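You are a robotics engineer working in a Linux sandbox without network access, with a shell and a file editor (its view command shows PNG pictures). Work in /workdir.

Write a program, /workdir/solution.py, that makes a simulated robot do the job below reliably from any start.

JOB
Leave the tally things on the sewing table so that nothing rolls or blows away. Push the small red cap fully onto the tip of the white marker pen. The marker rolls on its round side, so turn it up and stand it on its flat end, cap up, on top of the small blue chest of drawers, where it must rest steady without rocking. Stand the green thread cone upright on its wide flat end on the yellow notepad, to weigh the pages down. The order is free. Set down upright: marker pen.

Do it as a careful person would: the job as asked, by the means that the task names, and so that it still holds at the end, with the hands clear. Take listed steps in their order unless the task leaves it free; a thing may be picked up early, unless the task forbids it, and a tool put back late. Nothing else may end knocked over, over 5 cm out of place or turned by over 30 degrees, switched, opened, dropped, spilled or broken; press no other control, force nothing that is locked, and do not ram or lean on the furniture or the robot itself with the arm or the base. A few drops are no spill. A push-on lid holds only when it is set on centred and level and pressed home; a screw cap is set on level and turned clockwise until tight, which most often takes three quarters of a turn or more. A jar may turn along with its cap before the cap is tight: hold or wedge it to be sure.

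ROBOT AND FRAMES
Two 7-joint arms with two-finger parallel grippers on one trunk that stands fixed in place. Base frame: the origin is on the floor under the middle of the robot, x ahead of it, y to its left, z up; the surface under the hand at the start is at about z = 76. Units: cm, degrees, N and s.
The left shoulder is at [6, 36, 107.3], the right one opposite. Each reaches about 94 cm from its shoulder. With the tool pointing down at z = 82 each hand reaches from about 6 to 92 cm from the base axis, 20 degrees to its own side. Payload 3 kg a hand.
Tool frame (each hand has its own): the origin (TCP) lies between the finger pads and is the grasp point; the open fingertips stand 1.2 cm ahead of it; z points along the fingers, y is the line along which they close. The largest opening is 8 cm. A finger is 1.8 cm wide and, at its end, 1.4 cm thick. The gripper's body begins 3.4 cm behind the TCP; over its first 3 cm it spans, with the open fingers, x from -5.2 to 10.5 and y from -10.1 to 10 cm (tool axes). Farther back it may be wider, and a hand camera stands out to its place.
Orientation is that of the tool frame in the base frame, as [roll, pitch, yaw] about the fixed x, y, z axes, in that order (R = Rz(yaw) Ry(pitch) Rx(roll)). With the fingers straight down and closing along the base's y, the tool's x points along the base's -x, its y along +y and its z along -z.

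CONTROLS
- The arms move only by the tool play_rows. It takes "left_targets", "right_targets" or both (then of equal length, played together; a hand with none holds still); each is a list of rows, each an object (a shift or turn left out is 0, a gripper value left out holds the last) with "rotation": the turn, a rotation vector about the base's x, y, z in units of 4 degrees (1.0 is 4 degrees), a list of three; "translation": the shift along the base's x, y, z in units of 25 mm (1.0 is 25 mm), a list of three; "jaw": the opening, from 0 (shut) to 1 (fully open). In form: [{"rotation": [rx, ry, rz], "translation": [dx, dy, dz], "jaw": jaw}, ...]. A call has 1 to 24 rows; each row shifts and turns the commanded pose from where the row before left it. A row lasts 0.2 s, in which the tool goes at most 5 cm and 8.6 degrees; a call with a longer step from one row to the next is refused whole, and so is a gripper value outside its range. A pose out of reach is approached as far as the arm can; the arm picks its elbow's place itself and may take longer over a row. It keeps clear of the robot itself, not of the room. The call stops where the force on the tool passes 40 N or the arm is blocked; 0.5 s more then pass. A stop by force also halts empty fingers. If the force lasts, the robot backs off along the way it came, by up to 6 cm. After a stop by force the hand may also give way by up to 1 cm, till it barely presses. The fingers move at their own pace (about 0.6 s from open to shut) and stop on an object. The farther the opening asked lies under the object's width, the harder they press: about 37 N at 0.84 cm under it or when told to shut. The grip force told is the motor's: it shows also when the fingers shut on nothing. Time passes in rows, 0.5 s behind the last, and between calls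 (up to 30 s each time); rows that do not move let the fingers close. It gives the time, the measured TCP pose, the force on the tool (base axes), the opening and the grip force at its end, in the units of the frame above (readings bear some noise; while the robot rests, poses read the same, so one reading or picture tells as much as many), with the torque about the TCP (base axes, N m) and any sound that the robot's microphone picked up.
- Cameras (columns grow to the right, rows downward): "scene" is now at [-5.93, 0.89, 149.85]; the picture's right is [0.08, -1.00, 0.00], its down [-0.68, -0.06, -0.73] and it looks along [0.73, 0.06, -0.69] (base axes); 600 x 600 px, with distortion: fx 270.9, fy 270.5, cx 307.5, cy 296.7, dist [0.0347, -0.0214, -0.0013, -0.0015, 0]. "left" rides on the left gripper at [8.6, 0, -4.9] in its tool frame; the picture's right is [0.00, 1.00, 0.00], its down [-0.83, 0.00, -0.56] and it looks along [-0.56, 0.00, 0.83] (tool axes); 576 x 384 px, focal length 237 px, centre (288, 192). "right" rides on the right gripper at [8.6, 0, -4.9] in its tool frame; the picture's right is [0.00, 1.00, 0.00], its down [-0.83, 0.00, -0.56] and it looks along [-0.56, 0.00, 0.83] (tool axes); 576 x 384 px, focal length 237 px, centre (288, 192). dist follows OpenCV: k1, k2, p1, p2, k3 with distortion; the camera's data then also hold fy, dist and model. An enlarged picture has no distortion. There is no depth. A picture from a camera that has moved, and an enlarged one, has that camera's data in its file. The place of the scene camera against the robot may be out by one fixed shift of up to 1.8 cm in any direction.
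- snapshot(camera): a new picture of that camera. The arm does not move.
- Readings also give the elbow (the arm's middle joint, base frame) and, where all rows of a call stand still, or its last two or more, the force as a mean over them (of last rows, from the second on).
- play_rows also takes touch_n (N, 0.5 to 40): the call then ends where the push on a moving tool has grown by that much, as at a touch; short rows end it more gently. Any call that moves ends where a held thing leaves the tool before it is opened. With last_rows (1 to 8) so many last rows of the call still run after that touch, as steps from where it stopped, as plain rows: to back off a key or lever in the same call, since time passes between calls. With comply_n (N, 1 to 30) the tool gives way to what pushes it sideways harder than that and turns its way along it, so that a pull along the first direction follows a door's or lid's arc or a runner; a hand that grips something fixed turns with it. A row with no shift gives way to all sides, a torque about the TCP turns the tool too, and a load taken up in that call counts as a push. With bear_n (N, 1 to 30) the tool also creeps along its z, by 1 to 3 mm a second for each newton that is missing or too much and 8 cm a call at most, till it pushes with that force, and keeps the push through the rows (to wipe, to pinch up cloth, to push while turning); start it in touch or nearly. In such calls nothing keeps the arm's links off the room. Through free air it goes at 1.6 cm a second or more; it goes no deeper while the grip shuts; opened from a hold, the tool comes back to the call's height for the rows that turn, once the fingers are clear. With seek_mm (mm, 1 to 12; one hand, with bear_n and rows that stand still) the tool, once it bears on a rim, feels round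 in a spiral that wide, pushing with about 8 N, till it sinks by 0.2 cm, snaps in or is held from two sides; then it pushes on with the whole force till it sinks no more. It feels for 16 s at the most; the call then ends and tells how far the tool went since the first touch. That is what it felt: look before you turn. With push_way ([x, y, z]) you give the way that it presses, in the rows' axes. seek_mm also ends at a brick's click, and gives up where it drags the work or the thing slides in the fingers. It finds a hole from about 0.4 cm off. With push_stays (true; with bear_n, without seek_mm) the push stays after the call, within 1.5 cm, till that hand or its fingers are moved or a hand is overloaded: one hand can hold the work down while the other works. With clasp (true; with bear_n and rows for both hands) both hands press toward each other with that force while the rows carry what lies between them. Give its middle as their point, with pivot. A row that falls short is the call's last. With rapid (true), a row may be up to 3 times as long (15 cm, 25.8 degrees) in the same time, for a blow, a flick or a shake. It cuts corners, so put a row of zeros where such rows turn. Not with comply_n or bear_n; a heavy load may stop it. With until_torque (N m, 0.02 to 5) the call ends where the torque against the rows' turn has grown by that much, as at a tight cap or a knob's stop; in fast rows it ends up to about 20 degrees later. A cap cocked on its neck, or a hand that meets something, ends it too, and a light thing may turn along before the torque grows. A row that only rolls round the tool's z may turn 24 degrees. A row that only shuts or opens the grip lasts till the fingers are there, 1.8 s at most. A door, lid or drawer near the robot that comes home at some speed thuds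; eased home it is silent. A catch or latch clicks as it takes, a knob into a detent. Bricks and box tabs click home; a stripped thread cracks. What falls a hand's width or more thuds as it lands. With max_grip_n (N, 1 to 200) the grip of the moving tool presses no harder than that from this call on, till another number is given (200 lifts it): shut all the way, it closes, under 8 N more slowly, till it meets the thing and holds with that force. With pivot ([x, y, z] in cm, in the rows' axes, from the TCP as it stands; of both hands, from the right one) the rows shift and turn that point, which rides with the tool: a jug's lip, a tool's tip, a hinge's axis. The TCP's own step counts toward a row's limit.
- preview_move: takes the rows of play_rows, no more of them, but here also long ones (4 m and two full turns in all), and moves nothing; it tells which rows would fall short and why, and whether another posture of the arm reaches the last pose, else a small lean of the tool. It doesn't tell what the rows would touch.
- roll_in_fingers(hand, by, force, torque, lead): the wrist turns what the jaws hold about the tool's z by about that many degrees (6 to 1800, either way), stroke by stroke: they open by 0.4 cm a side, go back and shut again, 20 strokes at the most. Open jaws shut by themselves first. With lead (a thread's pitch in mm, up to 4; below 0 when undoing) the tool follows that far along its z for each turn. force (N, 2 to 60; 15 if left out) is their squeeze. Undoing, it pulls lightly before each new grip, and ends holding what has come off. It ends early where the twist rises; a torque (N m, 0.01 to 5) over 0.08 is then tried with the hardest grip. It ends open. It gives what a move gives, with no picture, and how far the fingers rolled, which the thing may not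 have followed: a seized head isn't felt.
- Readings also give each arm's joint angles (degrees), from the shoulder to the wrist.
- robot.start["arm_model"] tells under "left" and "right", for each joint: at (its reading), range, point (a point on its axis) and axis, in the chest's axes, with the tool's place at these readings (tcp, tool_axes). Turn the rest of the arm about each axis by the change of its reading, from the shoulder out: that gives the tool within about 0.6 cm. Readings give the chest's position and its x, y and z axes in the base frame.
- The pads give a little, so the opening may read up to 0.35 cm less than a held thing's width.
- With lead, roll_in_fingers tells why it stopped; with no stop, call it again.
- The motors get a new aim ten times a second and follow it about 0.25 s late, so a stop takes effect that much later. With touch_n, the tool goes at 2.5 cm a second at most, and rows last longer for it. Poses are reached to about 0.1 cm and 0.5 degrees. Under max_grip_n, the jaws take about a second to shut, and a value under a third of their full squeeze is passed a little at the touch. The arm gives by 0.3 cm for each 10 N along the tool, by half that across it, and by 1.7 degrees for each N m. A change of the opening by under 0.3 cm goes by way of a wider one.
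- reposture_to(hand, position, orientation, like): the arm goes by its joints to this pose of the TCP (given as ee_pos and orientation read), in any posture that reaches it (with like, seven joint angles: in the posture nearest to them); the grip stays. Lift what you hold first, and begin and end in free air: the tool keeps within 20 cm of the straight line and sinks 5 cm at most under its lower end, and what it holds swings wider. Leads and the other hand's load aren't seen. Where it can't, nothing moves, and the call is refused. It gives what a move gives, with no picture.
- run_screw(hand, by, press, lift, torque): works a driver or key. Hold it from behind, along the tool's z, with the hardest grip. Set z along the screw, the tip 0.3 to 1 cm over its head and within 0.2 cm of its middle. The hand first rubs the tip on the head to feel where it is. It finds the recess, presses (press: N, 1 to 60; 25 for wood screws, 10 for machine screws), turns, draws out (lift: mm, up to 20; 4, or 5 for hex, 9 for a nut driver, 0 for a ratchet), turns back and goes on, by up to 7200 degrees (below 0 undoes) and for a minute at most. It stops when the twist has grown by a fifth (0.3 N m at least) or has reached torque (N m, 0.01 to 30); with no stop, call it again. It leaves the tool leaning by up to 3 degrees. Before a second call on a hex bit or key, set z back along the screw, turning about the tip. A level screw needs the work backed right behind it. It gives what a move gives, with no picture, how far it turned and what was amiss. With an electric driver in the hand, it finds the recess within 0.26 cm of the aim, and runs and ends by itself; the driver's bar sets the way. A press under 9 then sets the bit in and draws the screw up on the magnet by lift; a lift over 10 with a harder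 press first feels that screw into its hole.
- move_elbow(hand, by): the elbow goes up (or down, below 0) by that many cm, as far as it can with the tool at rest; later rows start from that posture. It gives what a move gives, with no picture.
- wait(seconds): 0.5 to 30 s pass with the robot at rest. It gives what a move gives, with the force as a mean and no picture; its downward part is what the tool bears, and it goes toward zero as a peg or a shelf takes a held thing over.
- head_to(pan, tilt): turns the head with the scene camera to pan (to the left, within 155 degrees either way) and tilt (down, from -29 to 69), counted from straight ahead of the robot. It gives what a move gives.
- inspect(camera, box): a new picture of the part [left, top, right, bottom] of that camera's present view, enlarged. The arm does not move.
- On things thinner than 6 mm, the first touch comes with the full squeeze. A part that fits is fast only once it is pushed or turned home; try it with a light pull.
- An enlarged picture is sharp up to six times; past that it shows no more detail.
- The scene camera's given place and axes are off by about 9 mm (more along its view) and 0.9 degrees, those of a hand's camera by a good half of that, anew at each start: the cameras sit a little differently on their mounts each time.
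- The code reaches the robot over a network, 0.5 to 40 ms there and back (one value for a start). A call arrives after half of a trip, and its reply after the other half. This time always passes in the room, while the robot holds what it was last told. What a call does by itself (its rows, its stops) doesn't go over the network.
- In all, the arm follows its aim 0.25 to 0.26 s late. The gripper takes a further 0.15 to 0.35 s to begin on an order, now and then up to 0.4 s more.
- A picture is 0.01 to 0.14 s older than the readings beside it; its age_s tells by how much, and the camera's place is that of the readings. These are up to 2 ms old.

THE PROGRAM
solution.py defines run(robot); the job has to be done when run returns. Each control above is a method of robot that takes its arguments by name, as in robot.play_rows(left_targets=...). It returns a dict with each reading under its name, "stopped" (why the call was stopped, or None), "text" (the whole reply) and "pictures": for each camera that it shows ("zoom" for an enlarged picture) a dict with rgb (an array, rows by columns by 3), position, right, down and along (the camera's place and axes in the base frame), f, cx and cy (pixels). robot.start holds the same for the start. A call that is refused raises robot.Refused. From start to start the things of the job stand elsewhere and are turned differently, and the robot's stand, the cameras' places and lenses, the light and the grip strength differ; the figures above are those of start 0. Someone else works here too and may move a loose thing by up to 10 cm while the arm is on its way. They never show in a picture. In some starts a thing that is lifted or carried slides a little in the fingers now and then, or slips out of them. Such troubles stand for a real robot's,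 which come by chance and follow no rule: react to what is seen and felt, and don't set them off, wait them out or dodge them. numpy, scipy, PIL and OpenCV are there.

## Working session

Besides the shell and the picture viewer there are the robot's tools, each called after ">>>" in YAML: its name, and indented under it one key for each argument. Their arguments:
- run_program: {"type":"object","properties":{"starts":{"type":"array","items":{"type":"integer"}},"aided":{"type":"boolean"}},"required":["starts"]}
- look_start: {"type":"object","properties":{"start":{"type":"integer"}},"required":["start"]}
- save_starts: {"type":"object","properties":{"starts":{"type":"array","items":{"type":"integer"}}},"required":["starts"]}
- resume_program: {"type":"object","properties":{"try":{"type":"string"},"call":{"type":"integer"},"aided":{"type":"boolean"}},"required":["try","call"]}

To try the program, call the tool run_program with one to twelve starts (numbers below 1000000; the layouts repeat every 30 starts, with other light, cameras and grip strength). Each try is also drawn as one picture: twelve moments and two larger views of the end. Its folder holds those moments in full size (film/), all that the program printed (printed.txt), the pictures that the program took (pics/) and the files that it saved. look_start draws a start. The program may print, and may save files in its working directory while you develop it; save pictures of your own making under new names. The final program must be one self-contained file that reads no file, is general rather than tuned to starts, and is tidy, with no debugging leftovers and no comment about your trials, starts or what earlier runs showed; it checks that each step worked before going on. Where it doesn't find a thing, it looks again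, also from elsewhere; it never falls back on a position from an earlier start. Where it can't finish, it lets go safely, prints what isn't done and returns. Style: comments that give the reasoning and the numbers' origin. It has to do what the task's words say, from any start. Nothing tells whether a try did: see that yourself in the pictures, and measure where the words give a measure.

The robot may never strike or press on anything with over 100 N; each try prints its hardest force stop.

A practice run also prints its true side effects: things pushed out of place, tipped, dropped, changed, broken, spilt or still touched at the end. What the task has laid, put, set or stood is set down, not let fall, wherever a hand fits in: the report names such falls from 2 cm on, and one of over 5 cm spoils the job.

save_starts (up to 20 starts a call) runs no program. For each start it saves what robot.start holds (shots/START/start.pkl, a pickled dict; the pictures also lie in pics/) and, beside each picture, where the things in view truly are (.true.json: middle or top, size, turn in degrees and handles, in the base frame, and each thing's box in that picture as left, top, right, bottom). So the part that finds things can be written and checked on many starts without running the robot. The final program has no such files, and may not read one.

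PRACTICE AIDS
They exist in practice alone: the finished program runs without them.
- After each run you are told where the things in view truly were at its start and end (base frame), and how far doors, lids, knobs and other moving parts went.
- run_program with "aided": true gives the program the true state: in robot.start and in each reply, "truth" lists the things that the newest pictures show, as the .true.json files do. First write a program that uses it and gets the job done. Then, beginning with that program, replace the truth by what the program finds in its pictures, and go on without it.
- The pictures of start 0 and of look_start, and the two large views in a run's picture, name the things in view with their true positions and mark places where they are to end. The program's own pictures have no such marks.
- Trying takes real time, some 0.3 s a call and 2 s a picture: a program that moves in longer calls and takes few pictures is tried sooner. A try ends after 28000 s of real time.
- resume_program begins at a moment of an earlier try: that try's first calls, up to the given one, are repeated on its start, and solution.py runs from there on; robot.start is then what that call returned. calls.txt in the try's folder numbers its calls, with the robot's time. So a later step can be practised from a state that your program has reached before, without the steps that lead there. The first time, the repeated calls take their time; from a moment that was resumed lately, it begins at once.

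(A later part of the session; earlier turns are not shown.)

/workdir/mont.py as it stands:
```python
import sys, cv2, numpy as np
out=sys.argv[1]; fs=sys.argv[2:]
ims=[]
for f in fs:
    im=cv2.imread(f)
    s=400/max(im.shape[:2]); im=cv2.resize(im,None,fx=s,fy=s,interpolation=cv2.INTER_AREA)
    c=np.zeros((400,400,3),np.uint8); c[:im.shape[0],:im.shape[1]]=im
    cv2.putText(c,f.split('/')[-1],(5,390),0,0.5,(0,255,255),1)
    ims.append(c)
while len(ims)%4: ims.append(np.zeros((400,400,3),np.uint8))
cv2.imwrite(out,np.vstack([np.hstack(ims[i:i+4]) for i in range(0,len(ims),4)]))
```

>>> run_program:
  starts: [2022,2023,2024,2025,2026,2027,2028,2029,2030,2031,2032,2033]

```text
start 2022: the program ran to its end; ended at 200 s after 128 calls; force stops 0; side effects: none; picture: runs/039_start2022/film.png
truly, at the start (base frame, cm): marker pen middle [61.8, 35.9, 76.9], turned 124.0 degrees; small parts chest middle [80.6, 34.7, 82.1], turned 1.0 degrees; green thread cone middle [57.7, -20.4, 82.0], turned 144.0 degrees; tally pad middle [76.0, -22.6, 76.4], turned -3.0 degrees; marker cap middle [58.0, 24.8, 78.3], turned -180.0 degrees; red thread cone middle [73.5, 1.0, 89.0], turned -180.0 degrees; handwheel middle [88.3, 24.5, 96.2], turned to 0.0 degrees (shut 0.0, open 360.0); bobbin winder latch middle [93.3, 21.9, 102.0], turned to -35.0 degrees (shut -35.0, open 10.0)
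truly, at the end (base frame, cm): marker pen middle [80.4, 34.9, 94.3], turned 88.0 degrees; small parts chest middle [80.6, 34.7, 82.1], turned 1.0 degrees; green thread cone middle [75.6, -23.9, 82.8], turned 84.0 degrees; tally pad middle [76.0, -22.6, 76.4], turned -3.0 degrees; marker cap middle [80.2, 34.8, 99.3], turned 112.0 degrees; red thread cone middle [73.5, 1.0, 89.0], turned -180.0 degrees; handwheel middle [88.3, 24.5, 96.2], turned to 0.0 degrees (shut 0.0, open 360.0); bobbin winder latch middle [93.3, 21.9, 102.0], turned to -35.0 degrees (shut -35.0, open 10.0)
truly, parts that move: handwheel turns from 0 (shut) to 360 (open) degrees: 0 at the start, 0 to 0 on the way, 0 at the end; bobbin winder latch turns from -35 (shut) to 10 (open) degrees: -35 at the start, -35 to -35 on the way, -35 at the end; reverse lever turns from 0 (shut) to 25 (open) degrees: -0 at the start, -0 to -0 on the way, -0 at the end; power switch turns from -40 (shut) to 40 (open) degrees: 40 at the start, 40 to 40 on the way, 40 at the end; upper parts drawer slides from 0 (shut) to 110 (open) mm: 0 at the start, 0 to 0 on the way, 0 at the end; stitch length dial turns from -105 (shut) to 105 (open) degrees: -15 at the start, -15 to -15 on the way, -15 at the end; lower parts drawer slides from 0 (shut) to 110 (open) mm: 0 at the start, 0 to 0 on the way, 0 at the end
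Done.

start 2023: the program ran to its end; ended at 280 s after 158 calls; force stops 0; side effects: none; picture: runs/039_start2023/film.png
truly, at the start (base frame, cm): marker pen middle [61.9, 30.9, 76.9], turned 124.0 degrees; small parts chest middle [76.8, 14.5, 82.1], turned 175.0 degrees; green thread cone middle [56.8, -30.4, 82.0], turned 118.0 degrees; tally pad middle [81.9, -23.2, 76.4], turned 7.0 degrees; red thread cone middle [73.5, -4.0, 89.0], turned 180.0 degrees; handwheel middle [88.3, 19.5, 96.2], turned to 0.0 degrees (shut 0.0, open 360.0); upper parts drawer middle [76.1, 14.5, 83.7], slid to 0.0 (shut 0.0, open 11.0); marker cap middle [58.0, 19.8, 78.3], turned 180.0 degrees; speed dial middle [93.9, 23.5, 103.7], turned to 0.0 degrees (shut -90.0, open 90.0); bobbin winder latch middle [93.3, 16.9, 102.0], turned to -35.0 degrees (shut -35.0, open 10.0); bobbin winder spindle middle [96.5, 17.4, 101.4], turned to 0.0 degrees (shut 0.0, open 360.0); lower parts drawer middle [76.1, 14.5, 77.9], slid to 0.0 (shut 0.0, open 11.0); stitch length dial middle [96.5, 25.6, 92.8], turned to -15.0 degrees (shut -105.0, open 105.0); reverse lever middle [96.3, 26.0, 86.8], turned to -0.0 degrees (shut 0.0, open 25.0)
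truly, at the end (base frame, cm): marker pen middle [76.7, 14.5, 94.3], turned -72.0 degrees; small parts chest middle [76.8, 14.5, 82.1], turned 175.0 degrees; green thread cone middle [81.2, -24.1, 82.8], turned 72.0 degrees; tally pad middle [81.9, -23.2, 76.4], turned 7.0 degrees; marker cap middle [76.9, 14.4, 99.3], turned -128.0 degrees; red thread cone middle [73.5, -4.0, 89.0], turned 180.0 degrees; handwheel middle [88.3, 19.5, 96.2], turned to 0.0 degrees (shut 0.0, open 360.0); speed dial middle [93.9, 23.5, 103.7], turned to 0.0 degrees (shut -90.0, open 90.0); bobbin winder latch middle [93.3, 16.9, 102.0], turned to -35.0 degrees (shut -35.0, open 10.0); upper parts drawer middle [76.1, 14.5, 83.7], slid to 0.0 (shut 0.0, open 11.0); bobbin winder spindle middle [96.5, 17.4, 101.4], turned to 0.0 degrees (shut 0.0, open 360.0); lower parts drawer middle [76.1, 14.5, 77.9], slid to 0.0 (shut 0.0, open 11.0); stitch length dial middle [96.5, 25.6, 92.8], turned to -15.0 degrees (shut -105.0, open 105.0); reverse lever middle [96.3, 26.0, 86.8], turned to -0.0 degrees (shut 0.0, open 25.0)
truly, parts that move: handwheel turns from 0 (shut) to 360 (open) degrees: 0 at the start, 0 to 0 on the way, 0 at the end; upper parts drawer slides from 0 (shut) to 110 (open) mm: 0 at the start, 0 to 0 on the way, 0 at the end; speed dial turns from -90 (shut) to 90 (open) degrees: 0 at the start, 0 to 0 on the way, 0 at the end; bobbin winder latch turns from -35 (shut) to 10 (open) degrees: -35 at the start, -35 to -35 on the way, -35 at the end; bobbin winder spindle turns from 0 (shut) to 360 (open) degrees: 0 at the start, 0 to 0 on the way, 0 at the end; lower parts drawer slides from 0 (shut) to 110 (open) mm: 0 at the start, 0 to 0 on the way, 0 at the end; stitch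 length dial turns from -105 (shut) to 105 (open) degrees: -15 at the start, -15 to -15 on the way, -15 at the end; reverse lever turns from 0 (shut) to 25 (open) degrees: -0 at the start, -0 to -0 on the way, -0 at the end
Setback: the cap slid to the fingertips.
Done.

start 2024: the program ran to its end; ended at 298 s after 178 calls; force stops 0; side effects: none; picture: runs/039_start2024/film.png
truly, at the start (base frame, cm): marker pen middle [18.3, 69.1, 76.9], turned 169.0 degrees; small parts chest middle [38.7, 61.9, 82.1], turned -128.0 degrees; green thread cone middle [58.3, 23.3, 82.0], turned -122.0 degrees; tally pad middle [76.5, 42.9, 76.4], turned -21.0 degrees; handwheel middle [45.1, 79.7, 96.2], turned to 0.0 degrees (shut 0.0, open 360.0); marker cap middle [23.5, 58.6, 78.3], turned -135.0 degrees
truly, at the end (base frame, cm): marker pen middle [39.1, 61.7, 94.3], turned -57.0 degrees; small parts chest middle [38.7, 61.9, 82.1], turned -128.0 degrees; green thread cone middle [76.4, 42.2, 82.8], turned -65.0 degrees; tally pad middle [76.5, 42.9, 76.4], turned -21.0 degrees; marker cap middle [39.2, 61.6, 99.3], turned -159.0 degrees; speed dial middle [46.2, 86.6, 103.7], turned to 0.0 degrees (shut -90.0, open 90.0); handwheel middle [45.1, 79.7, 96.2], turned to 0.0 degrees (shut 0.0, open 360.0)
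truly, parts that move: handwheel turns from 0 (shut) to 360 (open) degrees: 0 at the start, 0 to 0 on the way, 0 at the end; upper parts drawer slides from 0 (shut) to 110 (open) mm: 0 at the start, 0 to 0 on the way, 0 at the end; lower parts drawer slides from 0 (shut) to 110 (open) mm: 0 at the start, 0 to 0 on the way, 0 at the end; power switch turns from -40 (shut) to 40 (open) degrees: 40 at the start, 40 to 40 on the way, 40 at the end; reverse lever turns from 0 (shut) to 25 (open) degrees: -0 at the start, -0 to -0 on the way, -0 at the end; stitch length dial turns from -105 (shut) to 105 (open) degrees: -15 at the start, -15 to -15 on the way, -15 at the end; speed dial turns from -90 (shut) to 90 (open) degrees: 0 at the start, 0 to 0 on the way, 0 at the end
Setback: the green cone slid to the fingertips.
Done.

start 2025: the program ran to its end; ended at 1241 s after 759 calls; force stops 0; side effects: marker on the floor; picture: runs/039_start2025/film.png
truly, at the start (base frame, cm): marker pen middle [66.9, 35.9, 76.9], turned 124.0 degrees; small parts chest middle [86.1, 26.6, 82.1], turned -106.0 degrees; green thread cone middle [62.0, -15.0, 82.0], turned 180.0 degrees; tally pad middle [81.4, -15.7, 76.4], turned 162.0 degrees; red thread cone middle [78.5, 1.0, 89.0], turned 180.0 degrees; marker cap middle [63.0, 24.8, 78.3], turned 180.0 degrees; upper parts drawer middle [85.9, 25.9, 83.7], slid to 0.0 (shut 0.0, open 11.0); spare presser foot middle [82.5, 25.5, 78.1], turned -106.0 degrees; handwheel middle [93.3, 24.5, 96.2], turned to 0.0 degrees (shut 0.0, open 360.0); lower parts drawer middle [85.9, 25.9, 77.9], slid to 0.0 (shut 0.0, open 11.0)
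truly, at the end (base frame, cm): marker pen middle [44.4, 51.9, 0.9], turned 30.0 degrees; small parts chest middle [86.1, 26.6, 82.1], turned -106.0 degrees; green thread cone middle [81.9, -14.9, 82.8], turned 120.0 degrees; tally pad middle [81.4, -15.7, 76.4], turned 162.0 degrees; red thread cone middle [78.5, 1.0, 89.0], turned 180.0 degrees; marker cap middle [68.1, 32.1, 78.3], turned -142.0 degrees; upper parts drawer middle [85.9, 25.9, 83.7], slid to 0.0 (shut 0.0, open 11.0); handwheel middle [93.3, 24.5, 96.2], turned to 0.0 degrees (shut 0.0, open 360.0)
truly, parts that move: upper parts drawer slides from 0 (shut) to 110 (open) mm: 0 at the start, 0 to 0 on the way, 0 at the end; handwheel turns from 0 (shut) to 360 (open) degrees: 0 at the start, 0 to 0 on the way, 0 at the end; lower parts drawer slides from 0 (shut) to 110 (open) mm: 0 at the start, 0 to 0 on the way, 0 at the end; bobbin winder latch turns from -35 (shut) to 10 (open) degrees: -35 at the start, -35 to -35 on the way, -35 at the end; reverse lever turns from 0 (shut) to 25 (open) degrees: -0 at the start, -0 to -0 on the way, -0 at the end; stitch length dial turns from -105 (shut) to 105 (open) degrees: -15 at the start, -15 to -15 on the way, -15 at the end; needle lamp switch turns from -40 (shut) to 40 (open) degrees: -40 at the start, -40 to -40 on the way, -40 at the end; bobbin winder spindle turns from 0 (shut) to 360 (open) degrees: 0 at the start, 0 to 0 on the way, 0 at the end
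Setback: the marker pen has been moved.
Setback: the marker pen is no longer in the fingers.
Setback: no hand can take the marker pen where it has to go.
Setback: no hand can take the marker pen where it has to go.
Setback: no hand can take the marker pen where it has to go.
Setback: no hand can take the marker pen where it has to go.
Setback: no hand can take the marker pen where it has to go.
Setback: no hand can take the marker pen where it has to go.
Setback: no hand can take the marker pen where it has to go.
Setback: the cap slid to the fingertips.
Setback: no hand can take the marker pen where it has to go.
Not done: the marker does not stand capped on the chest.

start 2026: the program ran to its end; ended at 214 s after 134 calls; force stops 0; side effects: none; picture: runs/039_start2026/film.png
truly, at the start (base frame, cm): marker pen middle [66.9, 30.9, 76.9], turned 124.0 degrees; small parts chest middle [87.2, 23.1, 82.1], turned 168.0 degrees; green thread cone middle [63.6, -31.5, 82.0], turned -135.0 degrees; tally pad middle [84.1, -18.6, 76.4], turned 13.0 degrees; marker cap middle [63.0, 19.8, 78.3], turned 180.0 degrees; red thread cone middle [78.5, -4.0, 89.0], turned 180.0 degrees; upper parts drawer middle [86.5, 23.2, 83.7], slid to 0.0 (shut 0.0, open 11.0); handwheel middle [93.3, 19.5, 96.2], turned to 0.0 degrees (shut 0.0, open 360.0); lower parts drawer middle [86.5, 23.2, 77.9], slid to 0.0 (shut 0.0, open 11.0)
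truly, at the end (base frame, cm): marker pen middle [86.1, 23.6, 94.3], turned 144.0 degrees; small parts chest middle [87.2, 23.1, 82.1], turned 168.0 degrees; green thread cone middle [84.4, -19.0, 82.8], turned 180.0 degrees; tally pad middle [84.1, -18.6, 76.4], turned 13.0 degrees; marker cap middle [86.0, 23.5, 99.3], turned 110.0 degrees; red thread cone middle [78.5, -4.0, 89.0], turned 180.0 degrees; handwheel middle [93.3, 19.5, 96.2], turned to 0.0 degrees (shut 0.0, open 360.0); upper parts drawer middle [86.5, 23.2, 83.7], slid to 0.0 (shut 0.0, open 11.0); speed dial middle [98.9, 23.5, 103.7], turned to 0.0 degrees (shut -90.0, open 90.0); bobbin winder latch middle [98.3, 16.8, 102.0], turned to -35.0 degrees (shut -35.0, open 10.0)
truly, parts that move: upper parts drawer slides from 0 (shut) to 110 (open) mm: 0 at the start, 0 to 0 on the way, 0 at the end; handwheel turns from 0 (shut) to 360 (open) degrees: 0 at the start, 0 to 0 on the way, 0 at the end; lower parts drawer slides from 0 (shut) to 110 (open) mm: 0 at the start, 0 to 0 on the way, 0 at the end; reverse lever turns from 0 (shut) to 25 (open) degrees: -0 at the start, -0 to -0 on the way, -0 at the end; stitch length dial turns from -105 (shut) to 105 (open) degrees: -15 at the start, -15 to -15 on the way, -15 at the end; power switch turns from -40 (shut) to 40 (open) degrees: 40 at the start, 40 to 40 on the way, 40 at the end; bobbin winder latch turns from -35 (shut) to 10 (open) degrees: -35 at the start, -35 to -35 on the way, -35 at the end; speed dial turns from -90 (shut) to 90 (open) degrees: 0 at the start, 0 to 0 on the way, 0 at the end
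Done.

start 2027: the program ran to its end; ended at 197 s after 124 calls; force stops 0; side effects: none; picture: runs/039_start2027/film.png
truly, at the start (base frame, cm): marker pen middle [61.8, 30.9, 76.9], turned 124.0 degrees; small parts chest middle [76.6, 11.4, 82.1], turned -14.0 degrees; green thread cone middle [70.6, -32.1, 82.0], turned 46.0 degrees; tally pad middle [92.9, -29.4, 76.4], turned -93.0 degrees; marker cap middle [58.0, 19.8, 78.3], turned -180.0 degrees; handwheel middle [88.3, 19.5, 96.2], turned to 0.0 degrees (shut 0.0, open 360.0); red thread cone middle [73.5, -4.0, 89.0], turned -180.0 degrees; bobbin winder latch middle [93.3, 16.9, 102.0], turned to -35.0 degrees (shut -35.0, open 10.0)
truly, at the end (base frame, cm): marker pen middle [76.6, 11.5, 94.3], turned -102.0 degrees; small parts chest middle [76.6, 11.4, 82.1], turned -14.0 degrees; green thread cone middle [91.6, -29.3, 82.8], turned 1.0 degrees; tally pad middle [92.9, -29.4, 76.4], turned -93.0 degrees; marker cap middle [76.8, 11.3, 99.3], turned -139.0 degrees; handwheel middle [88.3, 19.5, 96.2], turned to 0.0 degrees (shut 0.0, open 360.0); red thread cone middle [73.5, -4.0, 89.0], turned -180.0 degrees; speed dial middle [93.9, 23.6, 103.7], turned to 0.0 degrees (shut -90.0, open 90.0); bobbin winder latch middle [93.3, 16.9, 102.0], turned to -35.0 degrees (shut -35.0, open 10.0); bobbin winder spindle middle [96.5, 17.4, 101.4], turned to 0.0 degrees (shut 0.0, open 360.0)
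truly, parts that move: handwheel turns from 0 (shut) to 360 (open) degrees: 0 at the start, 0 to 0 on the way, 0 at the end; bobbin winder latch turns from -35 (shut) to 10 (open) degrees: -35 at the start, -35 to -35 on the way, -35 at the end; lower parts drawer slides from 0 (shut) to 110 (open) mm: 0 at the start, 0 to 0 on the way, 0 at the end; upper parts drawer slides from 0 (shut) to 110 (open) mm: 0 at the start, 0 to 0 on the way, 0 at the end; reverse lever turns from 0 (shut) to 25 (open) degrees: -0 at the start, -0 to -0 on the way, -0 at the end; stitch length dial turns from -105 (shut) to 105 (open) degrees: -15 at the start, -15 to -15 on the way, -15 at the end; power switch turns from -40 (shut) to 40 (open) degrees: 40 at the start, 40 to 40 on the way, 40 at the end; needle lamp switch turns from -40 (shut) to 40 (open) degrees: -40 at the start, -40 to -40 on the way, -40 at the end
Done.

start 2028: the program ran to its end; ended at 202 s after 128 calls; force stops 0; side effects: none; picture: runs/039_start2028/film.png
truly, at the start (base frame, cm): marker pen middle [61.9, 30.9, 76.9], turned 124.0 degrees; small parts chest middle [81.8, 18.2, 82.1], turned -87.0 degrees; green thread cone middle [59.0, -28.0, 82.0], turned 91.0 degrees; tally pad middle [79.0, -21.3, 76.4], turned 1.0 degrees; red thread cone middle [73.5, -4.0, 89.0], turned 180.0 degrees; handwheel middle [88.3, 19.5, 96.2], turned to 0.0 degrees (shut 0.0, open 360.0); marker cap middle [58.0, 19.8, 78.3], turned 180.0 degrees; speed dial middle [93.9, 23.5, 103.7], turned to 0.0 degrees (shut -90.0, open 90.0); bobbin winder latch middle [93.3, 16.9, 102.0], turned to -35.0 degrees (shut -35.0, open 10.0); upper parts drawer middle [81.8, 17.4, 83.7], slid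 to 0.0 (shut 0.0, open 11.0); bobbin winder spindle middle [96.5, 17.4, 101.4], turned to 0.0 degrees (shut 0.0, open 360.0); spare presser foot middle [78.7, 16.0, 78.1], turned -87.0 degrees; lower parts drawer middle [81.8, 17.4, 77.9], slid to 0.0 (shut 0.0, open 11.0); stitch length dial middle [96.5, 25.6, 92.8], turned to -15.0 degrees (shut -105.0, open 105.0); reverse lever middle [96.3, 26.0, 86.8], turned to -0.0 degrees (shut 0.0, open 25.0)
truly, at the end (base frame, cm): marker pen middle [81.9, 18.5, 94.3], turned 125.0 degrees; small parts chest middle [81.8, 18.2, 82.1], turned -87.0 degrees; green thread cone middle [79.3, -22.0, 82.8], turned 31.0 degrees; tally pad middle [79.0, -21.3, 76.4], turned 1.0 degrees; marker cap middle [81.7, 18.5, 99.3], turned 91.0 degrees; red thread cone middle [73.5, -4.0, 89.0], turned 180.0 degrees; handwheel middle [88.3, 19.5, 96.2], turned to 0.0 degrees (shut 0.0, open 360.0); speed dial middle [93.9, 23.5, 103.7], turned to 0.0 degrees (shut -90.0, open 90.0); bobbin winder latch middle [93.3, 16.9, 102.0], turned to -35.0 degrees (shut -35.0, open 10.0); upper parts drawer middle [81.8, 17.4, 83.7], slid to 0.0 (shut 0.0, open 11.0); bobbin winder spindle middle [96.5, 17.4, 101.4], turned to 0.0 degrees (shut 0.0, open 360.0); stitch length dial middle [96.5, 25.6, 92.8], turned to -15.0 degrees (shut -105.0, open 105.0); lower parts drawer middle [81.8, 17.4, 77.9], slid to 0.0 (shut 0.0, open 11.0)
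truly, parts that move: handwheel turns from 0 (shut) to 360 (open) degrees: 0 at the start, 0 to 0 on the way, 0 at the end; speed dial turns from -90 (shut) to 90 (open) degrees: 0 at the start, 0 to 0 on the way, 0 at the end; bobbin winder latch turns from -35 (shut) to 10 (open) degrees: -35 at the start, -35 to -35 on the way, -35 at the end; upper parts drawer slides from 0 (shut) to 110 (open) mm: 0 at the start, 0 to 0 on the way, 0 at the end; bobbin winder spindle turns from 0 (shut) to 360 (open) degrees: 0 at the start, 0 to 0 on the way, 0 at the end; lower parts drawer slides from 0 (shut) to 110 (open) mm: 0 at the start, 0 to 0 on the way, 0 at the end; stitch length dial turns from -105 (shut) to 105 (open) degrees: -15 at the start, -15 to -15 on the way, -15 at the end; reverse lever turns from 0 (shut) to 25 (open) degrees: -0 at the start, -0 to -0 on the way, -0 at the end
Done.

start 2029: the program ran to its end; ended at 259 s after 154 calls; force stops 0; side effects: none; picture: runs/039_start2029/film.png
truly, at the start (base frame, cm): marker pen middle [61.9, 25.9, 76.9], turned 124.0 degrees; small parts chest middle [71.9, 7.6, 82.1], turned -106.0 degrees; green thread cone middle [56.6, -20.9, 82.0], turned -180.0 degrees; tally pad middle [78.5, -31.8, 76.4], turned -160.0 degrees; handwheel middle [88.3, 14.5, 96.2], turned to 0.0 degrees (shut 0.0, open 360.0); upper parts drawer middle [71.7, 6.9, 83.7], slid to 0.0 (shut 0.0, open 11.0); marker cap middle [58.0, 14.8, 78.3], turned 180.0 degrees; lower parts drawer middle [71.7, 6.9, 77.9], slid to 0.0 (shut 0.0, open 11.0); red thread cone middle [73.5, -9.0, 89.0], turned 180.0 degrees; stitch length dial middle [96.5, 20.6, 92.8], turned to -15.0 degrees (shut -105.0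, open 105.0); reverse lever middle [96.3, 21.0, 86.8], turned to -0.0 degrees (shut 0.0, open 25.0)
truly, at the end (base frame, cm): marker pen middle [72.2, 7.5, 94.3], turned -108.0 degrees; small parts chest middle [71.9, 7.6, 82.1], turned -106.0 degrees; green thread cone middle [78.3, -30.8, 82.8], turned 140.0 degrees; tally pad middle [78.5, -31.8, 76.4], turned -160.0 degrees; marker cap middle [72.3, 7.3, 99.3], turned -164.0 degrees; handwheel middle [88.3, 14.5, 96.2], turned to 0.0 degrees (shut 0.0, open 360.0); upper parts drawer middle [71.7, 6.9, 83.7], slid to 0.0 (shut 0.0, open 11.0); bobbin winder latch middle [93.3, 11.9, 102.0], turned to -35.0 degrees (shut -35.0, open 10.0); red thread cone middle [73.5, -9.0, 89.0], turned 180.0 degrees; lower parts drawer middle [71.7, 6.9, 77.9], slid to 0.0 (shut 0.0, open 11.0); stitch length dial middle [96.5, 20.6, 92.8], turned to -15.0 degrees (shut -105.0, open 105.0); reverse lever middle [96.3, 21.0, 86.8], turned to -0.0 degrees (shut 0.0, open 25.0)
truly, parts that move: handwheel turns from 0 (shut) to 360 (open) degrees: 0 at the start, 0 to 0 on the way, 0 at the end; upper parts drawer slides from 0 (shut) to 110 (open) mm: 0 at the start, 0 to 0 on the way, 0 at the end; lower parts drawer slides from 0 (shut) to 110 (open) mm: 0 at the start, 0 to 0 on the way, 0 at the end; stitch length dial turns from -105 (shut) to 105 (open) degrees: -15 at the start, -15 to -15 on the way, -15 at the end; reverse lever turns from 0 (shut) to 25 (open) degrees: -0 at the start, -0 to -0 on the way, -0 at the end; power switch turns from -40 (shut) to 40 (open) degrees: 40 at the start, 40 to 40 on the way, 40 at the end; bobbin winder latch turns from -35 (shut) to 10 (open) degrees: -35 at the start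, -35 to -35 on the way, -35 at the end; bobbin winder spindle turns from 0 (shut) to 360 (open) degrees: 0 at the start, 0 to 0 on the way, 0 at the end
Setback: the green cone slid to the fingertips.
Done.

start 2030: the program ran to its end; ended at 222 s after 139 calls; force stops 0; side effects: none; picture: runs/039_start2030/film.png
truly, at the start (base frame, cm): marker pen middle [61.9, 35.9, 76.9], turned 124.0 degrees; small parts chest middle [79.1, 14.9, 82.1], turned 84.0 degrees; green thread cone middle [56.1, -12.8, 82.0], turned -30.0 degrees; tally pad middle [92.0, -22.2, 76.4], turned -85.0 degrees; marker cap middle [58.0, 24.8, 78.3], turned 180.0 degrees; red thread cone middle [73.5, 1.0, 89.0], turned 180.0 degrees; handwheel middle [88.3, 24.5, 96.2], turned to 0.0 degrees (shut 0.0, open 360.0); upper parts drawer middle [79.2, 15.6, 83.7], slid to 0.0 (shut 0.0, open 11.0); lower parts drawer middle [79.2, 15.6, 77.9], slid to 0.0 (shut 0.0, open 11.0); bobbin winder latch middle [93.3, 21.9, 102.0], turned to -35.0 degrees (shut -35.0, open 10.0)
truly, at the end (base frame, cm): marker pen middle [79.8, 14.8, 94.3], turned -65.0 degrees; small parts chest middle [79.1, 14.9, 82.1], turned 84.0 degrees; green thread cone middle [90.9, -22.4, 82.8], turned -105.0 degrees; tally pad middle [92.0, -22.2, 76.4], turned -85.0 degrees; red thread cone middle [73.5, 1.0, 89.0], turned 180.0 degrees; marker cap middle [80.0, 14.7, 99.3], turned -105.0 degrees; handwheel middle [88.3, 24.5, 96.2], turned to 0.0 degrees (shut 0.0, open 360.0); upper parts drawer middle [79.2, 15.6, 83.7], slid to 0.0 (shut 0.0, open 11.0); bobbin winder latch middle [93.3, 21.9, 102.0], turned to -35.0 degrees (shut -35.0, open 10.0); lower parts drawer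 middle [79.2, 15.6, 77.9], slid to 0.0 (shut 0.0, open 11.0)
truly, parts that move: handwheel turns from 0 (shut) to 360 (open) degrees: 0 at the start, 0 to 0 on the way, 0 at the end; upper parts drawer slides from 0 (shut) to 110 (open) mm: 0 at the start, 0 to 0 on the way, 0 at the end; lower parts drawer slides from 0 (shut) to 110 (open) mm: 0 at the start, 0 to 0 on the way, 0 at the end; bobbin winder latch turns from -35 (shut) to 10 (open) degrees: -35 at the start, -35 to -35 on the way, -35 at the end; reverse lever turns from 0 (shut) to 25 (open) degrees: -0 at the start, -0 to -0 on the way, -0 at the end; stitch length dial turns from -105 (shut) to 105 (open) degrees: -15 at the start, -15 to -15 on the way, -15 at the end; bobbin winder spindle turns from 0 (shut) to 360 (open) degrees: 0 at the start, 0 to 0 on the way, 0 at the end; speed dial turns from -90 (shut) to 90 (open) degrees: 0 at the start, 0 to 0 on the way, 0 at the end
Done.

start 2031: the program ran to its end; ended at 200 s after 126 calls; force stops 0; side effects: none; picture: runs/039_start2031/film.png
truly, at the start (base frame, cm): marker pen middle [61.9, 30.9, 76.9], turned 124.0 degrees; small parts chest middle [79.3, 12.4, 82.1], turned 120.0 degrees; green thread cone middle [59.4, -34.6, 82.0], turned -171.0 degrees; tally pad middle [81.4, -25.8, 76.4], turned -86.0 degrees; red thread cone middle [73.5, -4.0, 89.0], turned 180.0 degrees; marker cap middle [58.0, 19.8, 78.3], turned 180.0 degrees; upper parts drawer middle [78.9, 13.0, 83.7], slid to 0.0 (shut 0.0, open 11.0); handwheel middle [88.3, 19.5, 96.2], turned to 0.0 degrees (shut 0.0, open 360.0); bobbin winder latch middle [93.3, 16.9, 102.0], turned to -35.0 degrees (shut -35.0, open 10.0);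 lower parts drawer middle [78.9, 13.0, 77.9], slid to 0.0 (shut 0.0, open 11.0); stitch length dial middle [96.5, 25.6, 92.8], turned to -15.0 degrees (shut -105.0, open 105.0); reverse lever middle [96.3, 26.0, 86.8], turned to -0.0 degrees (shut 0.0, open 25.0)
truly, at the end (base frame, cm): marker pen middle [78.7, 12.5, 94.3], turned -84.0 degrees; small parts chest middle [79.3, 12.4, 82.1], turned 120.0 degrees; green thread cone middle [80.3, -26.3, 82.8], turned 129.0 degrees; tally pad middle [81.4, -25.8, 76.4], turned -86.0 degrees; marker cap middle [78.9, 12.4, 99.3], turned -124.0 degrees; red thread cone middle [73.5, -4.0, 89.0], turned 180.0 degrees; handwheel middle [88.3, 19.5, 96.2], turned to 0.0 degrees (shut 0.0, open 360.0); upper parts drawer middle [78.9, 13.0, 83.7], slid to 0.0 (shut 0.0, open 11.0); bobbin winder latch middle [93.3, 16.9, 102.0], turned to -35.0 degrees (shut -35.0, open 10.0); lower parts drawer middle [78.9, 13.0, 77.9], slid to 0.0 (shut 0.0, open 11.0); bobbin winder spindle middle [96.5, 17.4, 101.4], turned to 0.0 degrees (shut 0.0, open 360.0); stitch length dial middle [96.5, 25.6, 92.8], turned to -15.0 degrees (shut -105.0, open 105.0); reverse lever middle [96.3, 26.0, 86.8], turned to -0.0 degrees (shut 0.0, open 25.0)
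truly, parts that move: upper parts drawer slides from 0 (shut) to 110 (open) mm: 0 at the start, 0 to 0 on the way, 0 at the end; handwheel turns from 0 (shut) to 360 (open) degrees: 0 at the start, 0 to 0 on the way, 0 at the end; bobbin winder latch turns from -35 (shut) to 10 (open) degrees: -35 at the start, -35 to -35 on the way, -35 at the end; lower parts drawer slides from 0 (shut) to 110 (open) mm: 0 at the start, 0 to 0 on the way, 0 at the end; stitch length dial turns from -105 (shut) to 105 (open) degrees: -15 at the start, -15 to -15 on the way, -15 at the end; reverse lever turns from 0 (shut) to 25 (open) degrees: -0 at the start, -0 to -0 on the way, -0 at the end; bobbin winder spindle turns from 0 (shut) to 360 (open) degrees: 0 at the start, 0 to 0 on the way, 0 at the end; power switch turns from -40 (shut) to 40 (open) degrees: 40 at the start, 40 to 40 on the way, 40 at the end
Done.

start 2032: the program ran to its end; ended at 212 s after 138 calls; force stops 0; side effects: none; picture: runs/039_start2032/film.png
truly, at the start (base frame, cm): marker pen middle [61.8, 30.9, 76.9], turned 124.0 degrees; small parts chest middle [71.1, 12.9, 82.1], turned 165.0 degrees; green thread cone middle [57.4, -26.6, 82.0], turned 175.0 degrees; tally pad middle [96.3, -30.5, 76.4], turned 89.0 degrees; red thread cone middle [73.5, -4.0, 89.0], turned -180.0 degrees; marker cap middle [58.0, 19.8, 78.3], turned -180.0 degrees; upper parts drawer middle [70.4, 13.1, 83.7], slid to 0.0 (shut 0.0, open 11.0); handwheel middle [88.3, 19.5, 96.2], turned to 0.0 degrees (shut 0.0, open 360.0); lower parts drawer middle [70.4, 13.1, 77.9], slid to 0.0 (shut 0.0, open 11.0); stitch length dial middle [96.5, 25.7, 92.8], turned to -15.0 degrees (shut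 -105.0, open 105.0)
truly, at the end (base frame, cm): marker pen middle [70.7, 12.8, 94.3], turned -104.0 degrees; small parts chest middle [71.1, 12.9, 82.1], turned 165.0 degrees; green thread cone middle [89.9, -30.4, 82.8], turned 104.0 degrees; tally pad middle [96.3, -30.5, 76.4], turned 89.0 degrees; marker cap middle [70.6, 12.6, 99.3], turned 156.0 degrees; red thread cone middle [73.5, -4.0, 89.0], turned -180.0 degrees; upper parts drawer middle [70.4, 13.1, 83.7], slid to 0.0 (shut 0.0, open 11.0); handwheel middle [88.3, 19.5, 96.2], turned to 0.0 degrees (shut 0.0, open 360.0); speed dial middle [93.9, 23.6, 103.7], turned to 0.0 degrees (shut -90.0, open 90.0); lower parts drawer middle [70.4, 13.1, 77.9], slid to 0.0 (shut 0.0, open 11.0); bobbin winder latch middle [93.3, 16.9, 102.0], turned to -35.0 degrees (shut -35.0, open 10.0); bobbin winder spindle middle [96.5, 17.4, 101.4], turned to 0.0 degrees (shut 0.0, open 360.0)
truly, parts that move: upper parts drawer slides from 0 (shut) to 110 (open) mm: 0 at the start, 0 to 0 on the way, 0 at the end; handwheel turns from 0 (shut) to 360 (open) degrees: 0 at the start, 0 to 0 on the way, 0 at the end; lower parts drawer slides from 0 (shut) to 110 (open) mm: 0 at the start, 0 to 0 on the way, 0 at the end; stitch length dial turns from -105 (shut) to 105 (open) degrees: -15 at the start, -15 to -15 on the way, -15 at the end; reverse lever turns from 0 (shut) to 25 (open) degrees: -0 at the start, -0 to -0 on the way, -0 at the end; speed dial turns from -90 (shut) to 90 (open) degrees: 0 at the start, 0 to 0 on the way, 0 at the end; bobbin winder latch turns from -35 (shut) to 10 (open) degrees: -35 at the start, -35 to -35 on the way, -35 at the end; bobbin winder spindle turns from 0 (shut) to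 360 (open) degrees: 0 at the start, 0 to 0 on the way, 0 at the end
Done.

start 2033: the program ran to its end; ended at 296 s after 181 calls; force stops 0; side effects: none; picture: runs/039_start2033/film.png
truly, at the start (base frame, cm): marker pen middle [66.8, 25.9, 76.9], turned 124.0 degrees; small parts chest middle [82.0, 7.5, 82.1], turned -53.0 degrees; green thread cone middle [64.0, -31.4, 82.0], turned 23.0 degrees; tally pad middle [85.9, -34.0, 76.4], turned 87.0 degrees; marker cap middle [63.0, 14.8, 78.3], turned -180.0 degrees; red thread cone middle [78.5, -9.0, 89.0], turned -180.0 degrees; upper parts drawer middle [82.4, 6.9, 83.7], slid to 0.0 (shut 0.0, open 11.0); handwheel middle [93.3, 14.5, 96.2], turned to 0.0 degrees (shut 0.0, open 360.0)
truly, at the end (base frame, cm): marker pen middle [82.3, 8.2, 94.3], turned -82.0 degrees; small parts chest middle [82.0, 7.5, 82.1], turned -53.0 degrees; green thread cone middle [87.1, -33.9, 82.8], turned -33.0 degrees; tally pad middle [85.9, -34.0, 76.4], turned 87.0 degrees; marker cap middle [82.4, 8.1, 99.3], turned -126.0 degrees; red thread cone middle [78.5, -9.0, 89.0], turned -180.0 degrees; upper parts drawer middle [82.4, 6.9, 83.7], slid to 0.0 (shut 0.0, open 11.0); handwheel middle [93.3, 14.5, 96.2], turned to 0.0 degrees (shut 0.0, open 360.0)
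truly, parts that move: upper parts drawer slides from 0 (shut) to 110 (open) mm: 0 at the start, 0 to 0 on the way, 0 at the end; handwheel turns from 0 (shut) to 360 (open) degrees: 0 at the start, 0 to 0 on the way, 0 at the end; lower parts drawer slides from 0 (shut) to 110 (open) mm: 0 at the start, 0 to 0 on the way, 0 at the end; reverse lever turns from 0 (shut) to 25 (open) degrees: -0 at the start, -0 to -0 on the way, -0 at the end; stitch length dial turns from -105 (shut) to 105 (open) degrees: -15 at the start, -15 to -15 on the way, -15 at the end; power switch turns from -40 (shut) to 40 (open) degrees: 40 at the start, 40 to 40 on the way, 40 at the end; speed dial turns from -90 (shut) to 90 (open) degrees: 0 at the start, 0 to 0 on the way, 0 at the end
Setback: the green cone slid to the fingertips.
Setback: the green cone has been moved.
Setback: the green cone has been moved.
Done.
```

```bash
cd /workdir && P=runs/039_start2025/pics; ls $P | grep png | sed -n 12,48p | tr '\n' ' '; echo; sed -n 44,84p runs/039_start2025/calls.txt | tr '\n' ';'; F=$(ls $P | grep png | sed -n 17,32p | sed "s#^#$P/#"); sed -i 's/np.zeros((400,400,3)/np.zeros((290,400,3)/g; s/s=400\/max(im.shape\[:2\])/s=min(400\/im.shape[1],290\/im.shape[0])/; s/(5,390)/(5,283)/' mont.py; python3 mont.py /tmp/m2025.png $F
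```

```text
040_right.png 050_right.png 051_zoom.png 054_right.png 057_left.png 058_zoom.png 061_zoom.png 065_left.png 066_zoom.png 068_zoom.png 071_left.png 072_zoom.png 075_zoom.png 077_zoom.png 082_zoom.png 096_left.png 097_zoom.png 100_left.png 101_scene.png 103_left.png 105_left.png 108_right.png 110_left.png 111_zoom.png 113_right.png 114_zoom.png 117_left.png 118_zoom.png 119_zoom.png 120_zoom.png 122_right.png 125_left.png 126_zoom.png 127_scene.png 129_left.png 131_left.png 134_right.png 
44 61.1 s play_rows;45 61.1 s snapshot;46 67.4 s play_rows;47 67.4 s snapshot;48 67.9 s inspect;49 73.0 s play_rows;50 73.0 s inspect;51 74.2 s play_rows;52 74.9 s play_rows;53 77.3 s play_rows;54 77.3 s snapshot;55 78.1 s inspect;56 78.4 s inspect;57 84.8 s play_rows;58 84.9 s snapshot;59 85.9 s inspect;60 92.3 s play_rows;61 92.4 s inspect;62 96.0 s play_rows;63 96.1 s inspect;64 98.7 s play_rows;65 100.2 s play_rows;66 101.4 s play_rows;67 101.4 s inspect;68 103.8 s play_rows;69 104.9 s play_rows;70 106.0 s play_rows;71 107.1 s play_rows;72 108.3 s play_rows;73 109.4 s play_rows;74 110.5 s play_rows;75 111.7 s play_rows;76 112.4 s play_rows;77 113.9 s play_rows;78 116.2 s play_rows;79 116.2 s snapshot;80 116.9 s inspect;81 121.2 s play_rows;82 121.2 s snapshot;83 121.8 s snapshot;84 124.1 s play_rows;
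```

View /tmp/m2025.png

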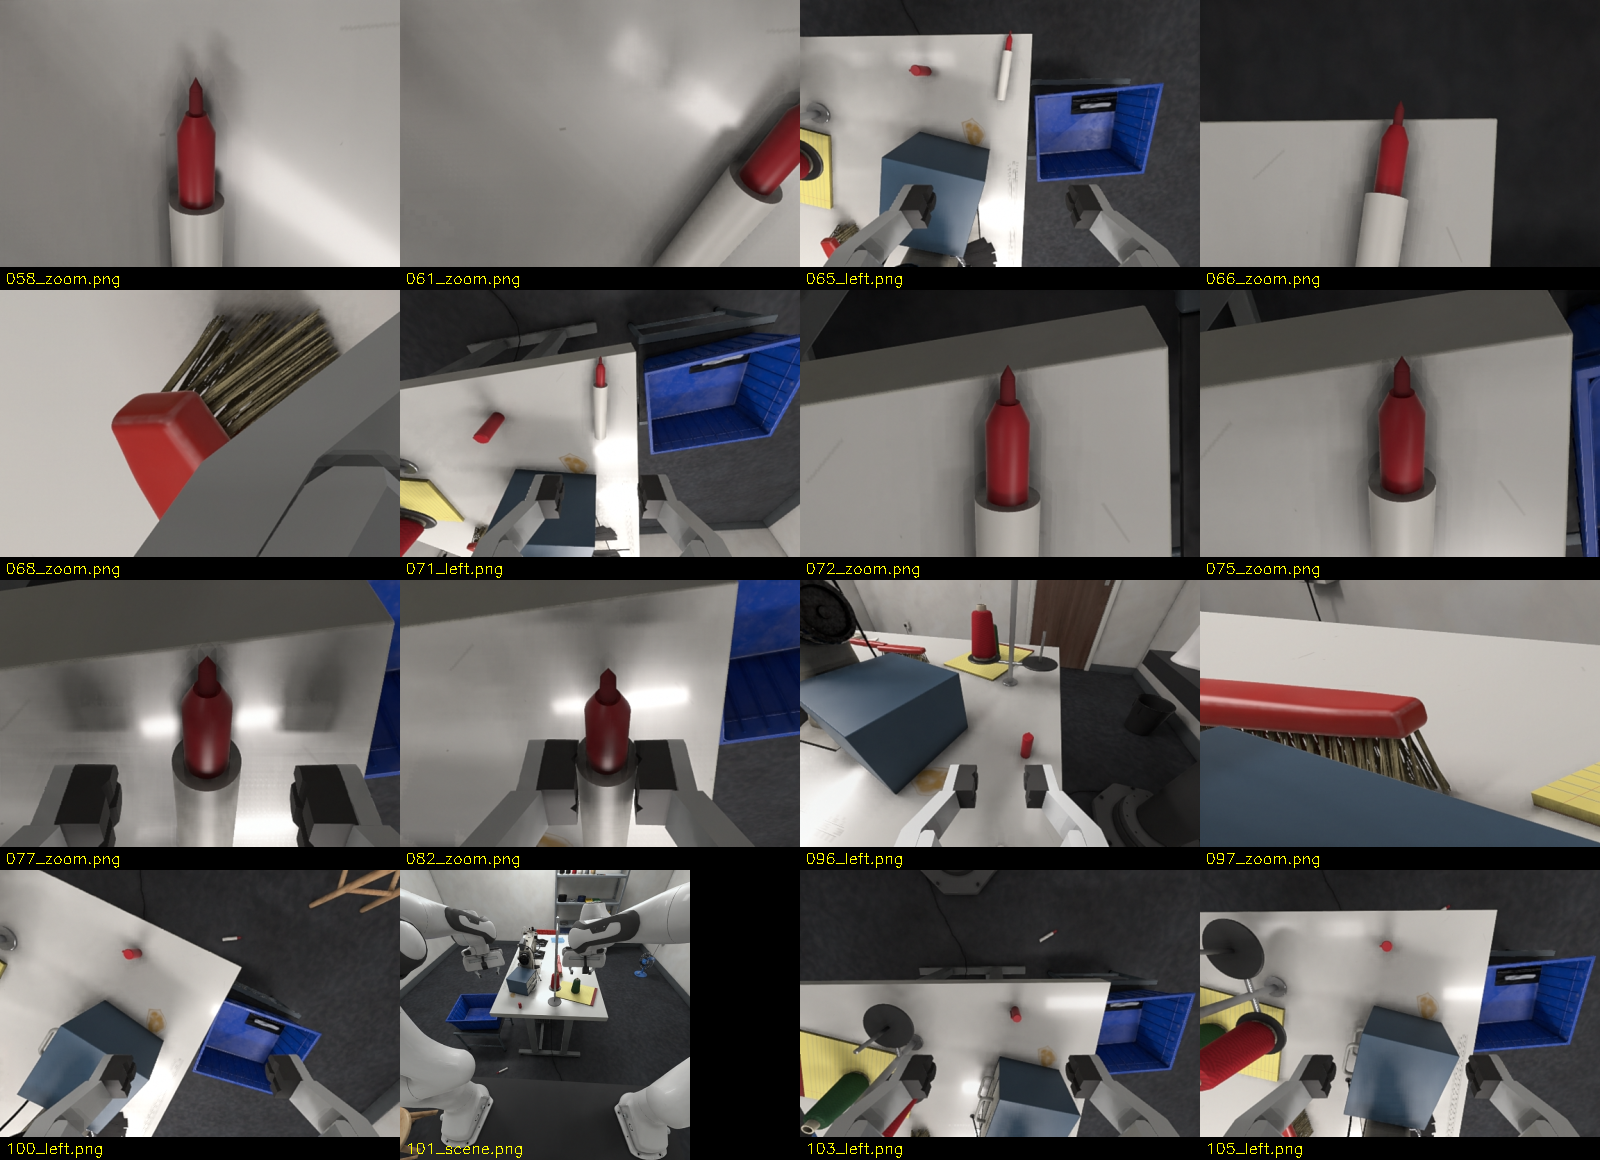

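```bash
cd /workdir && P=runs/039_start2025/pics; F=$(ls $P | grep png | sed -n 33,56p | sed "s#^#$P/#"); python3 mont.py /tmp/m2025.png $F; python3 -c "
import cv2; im=cv2.imread('/tmp/m2025.png'); cv2.imwrite('/tmp/m2025.png',cv2.resize(im,None,fx=.8,fy=.8,interpolation=cv2.INTER_AREA))"
```

```text
(no output)
```

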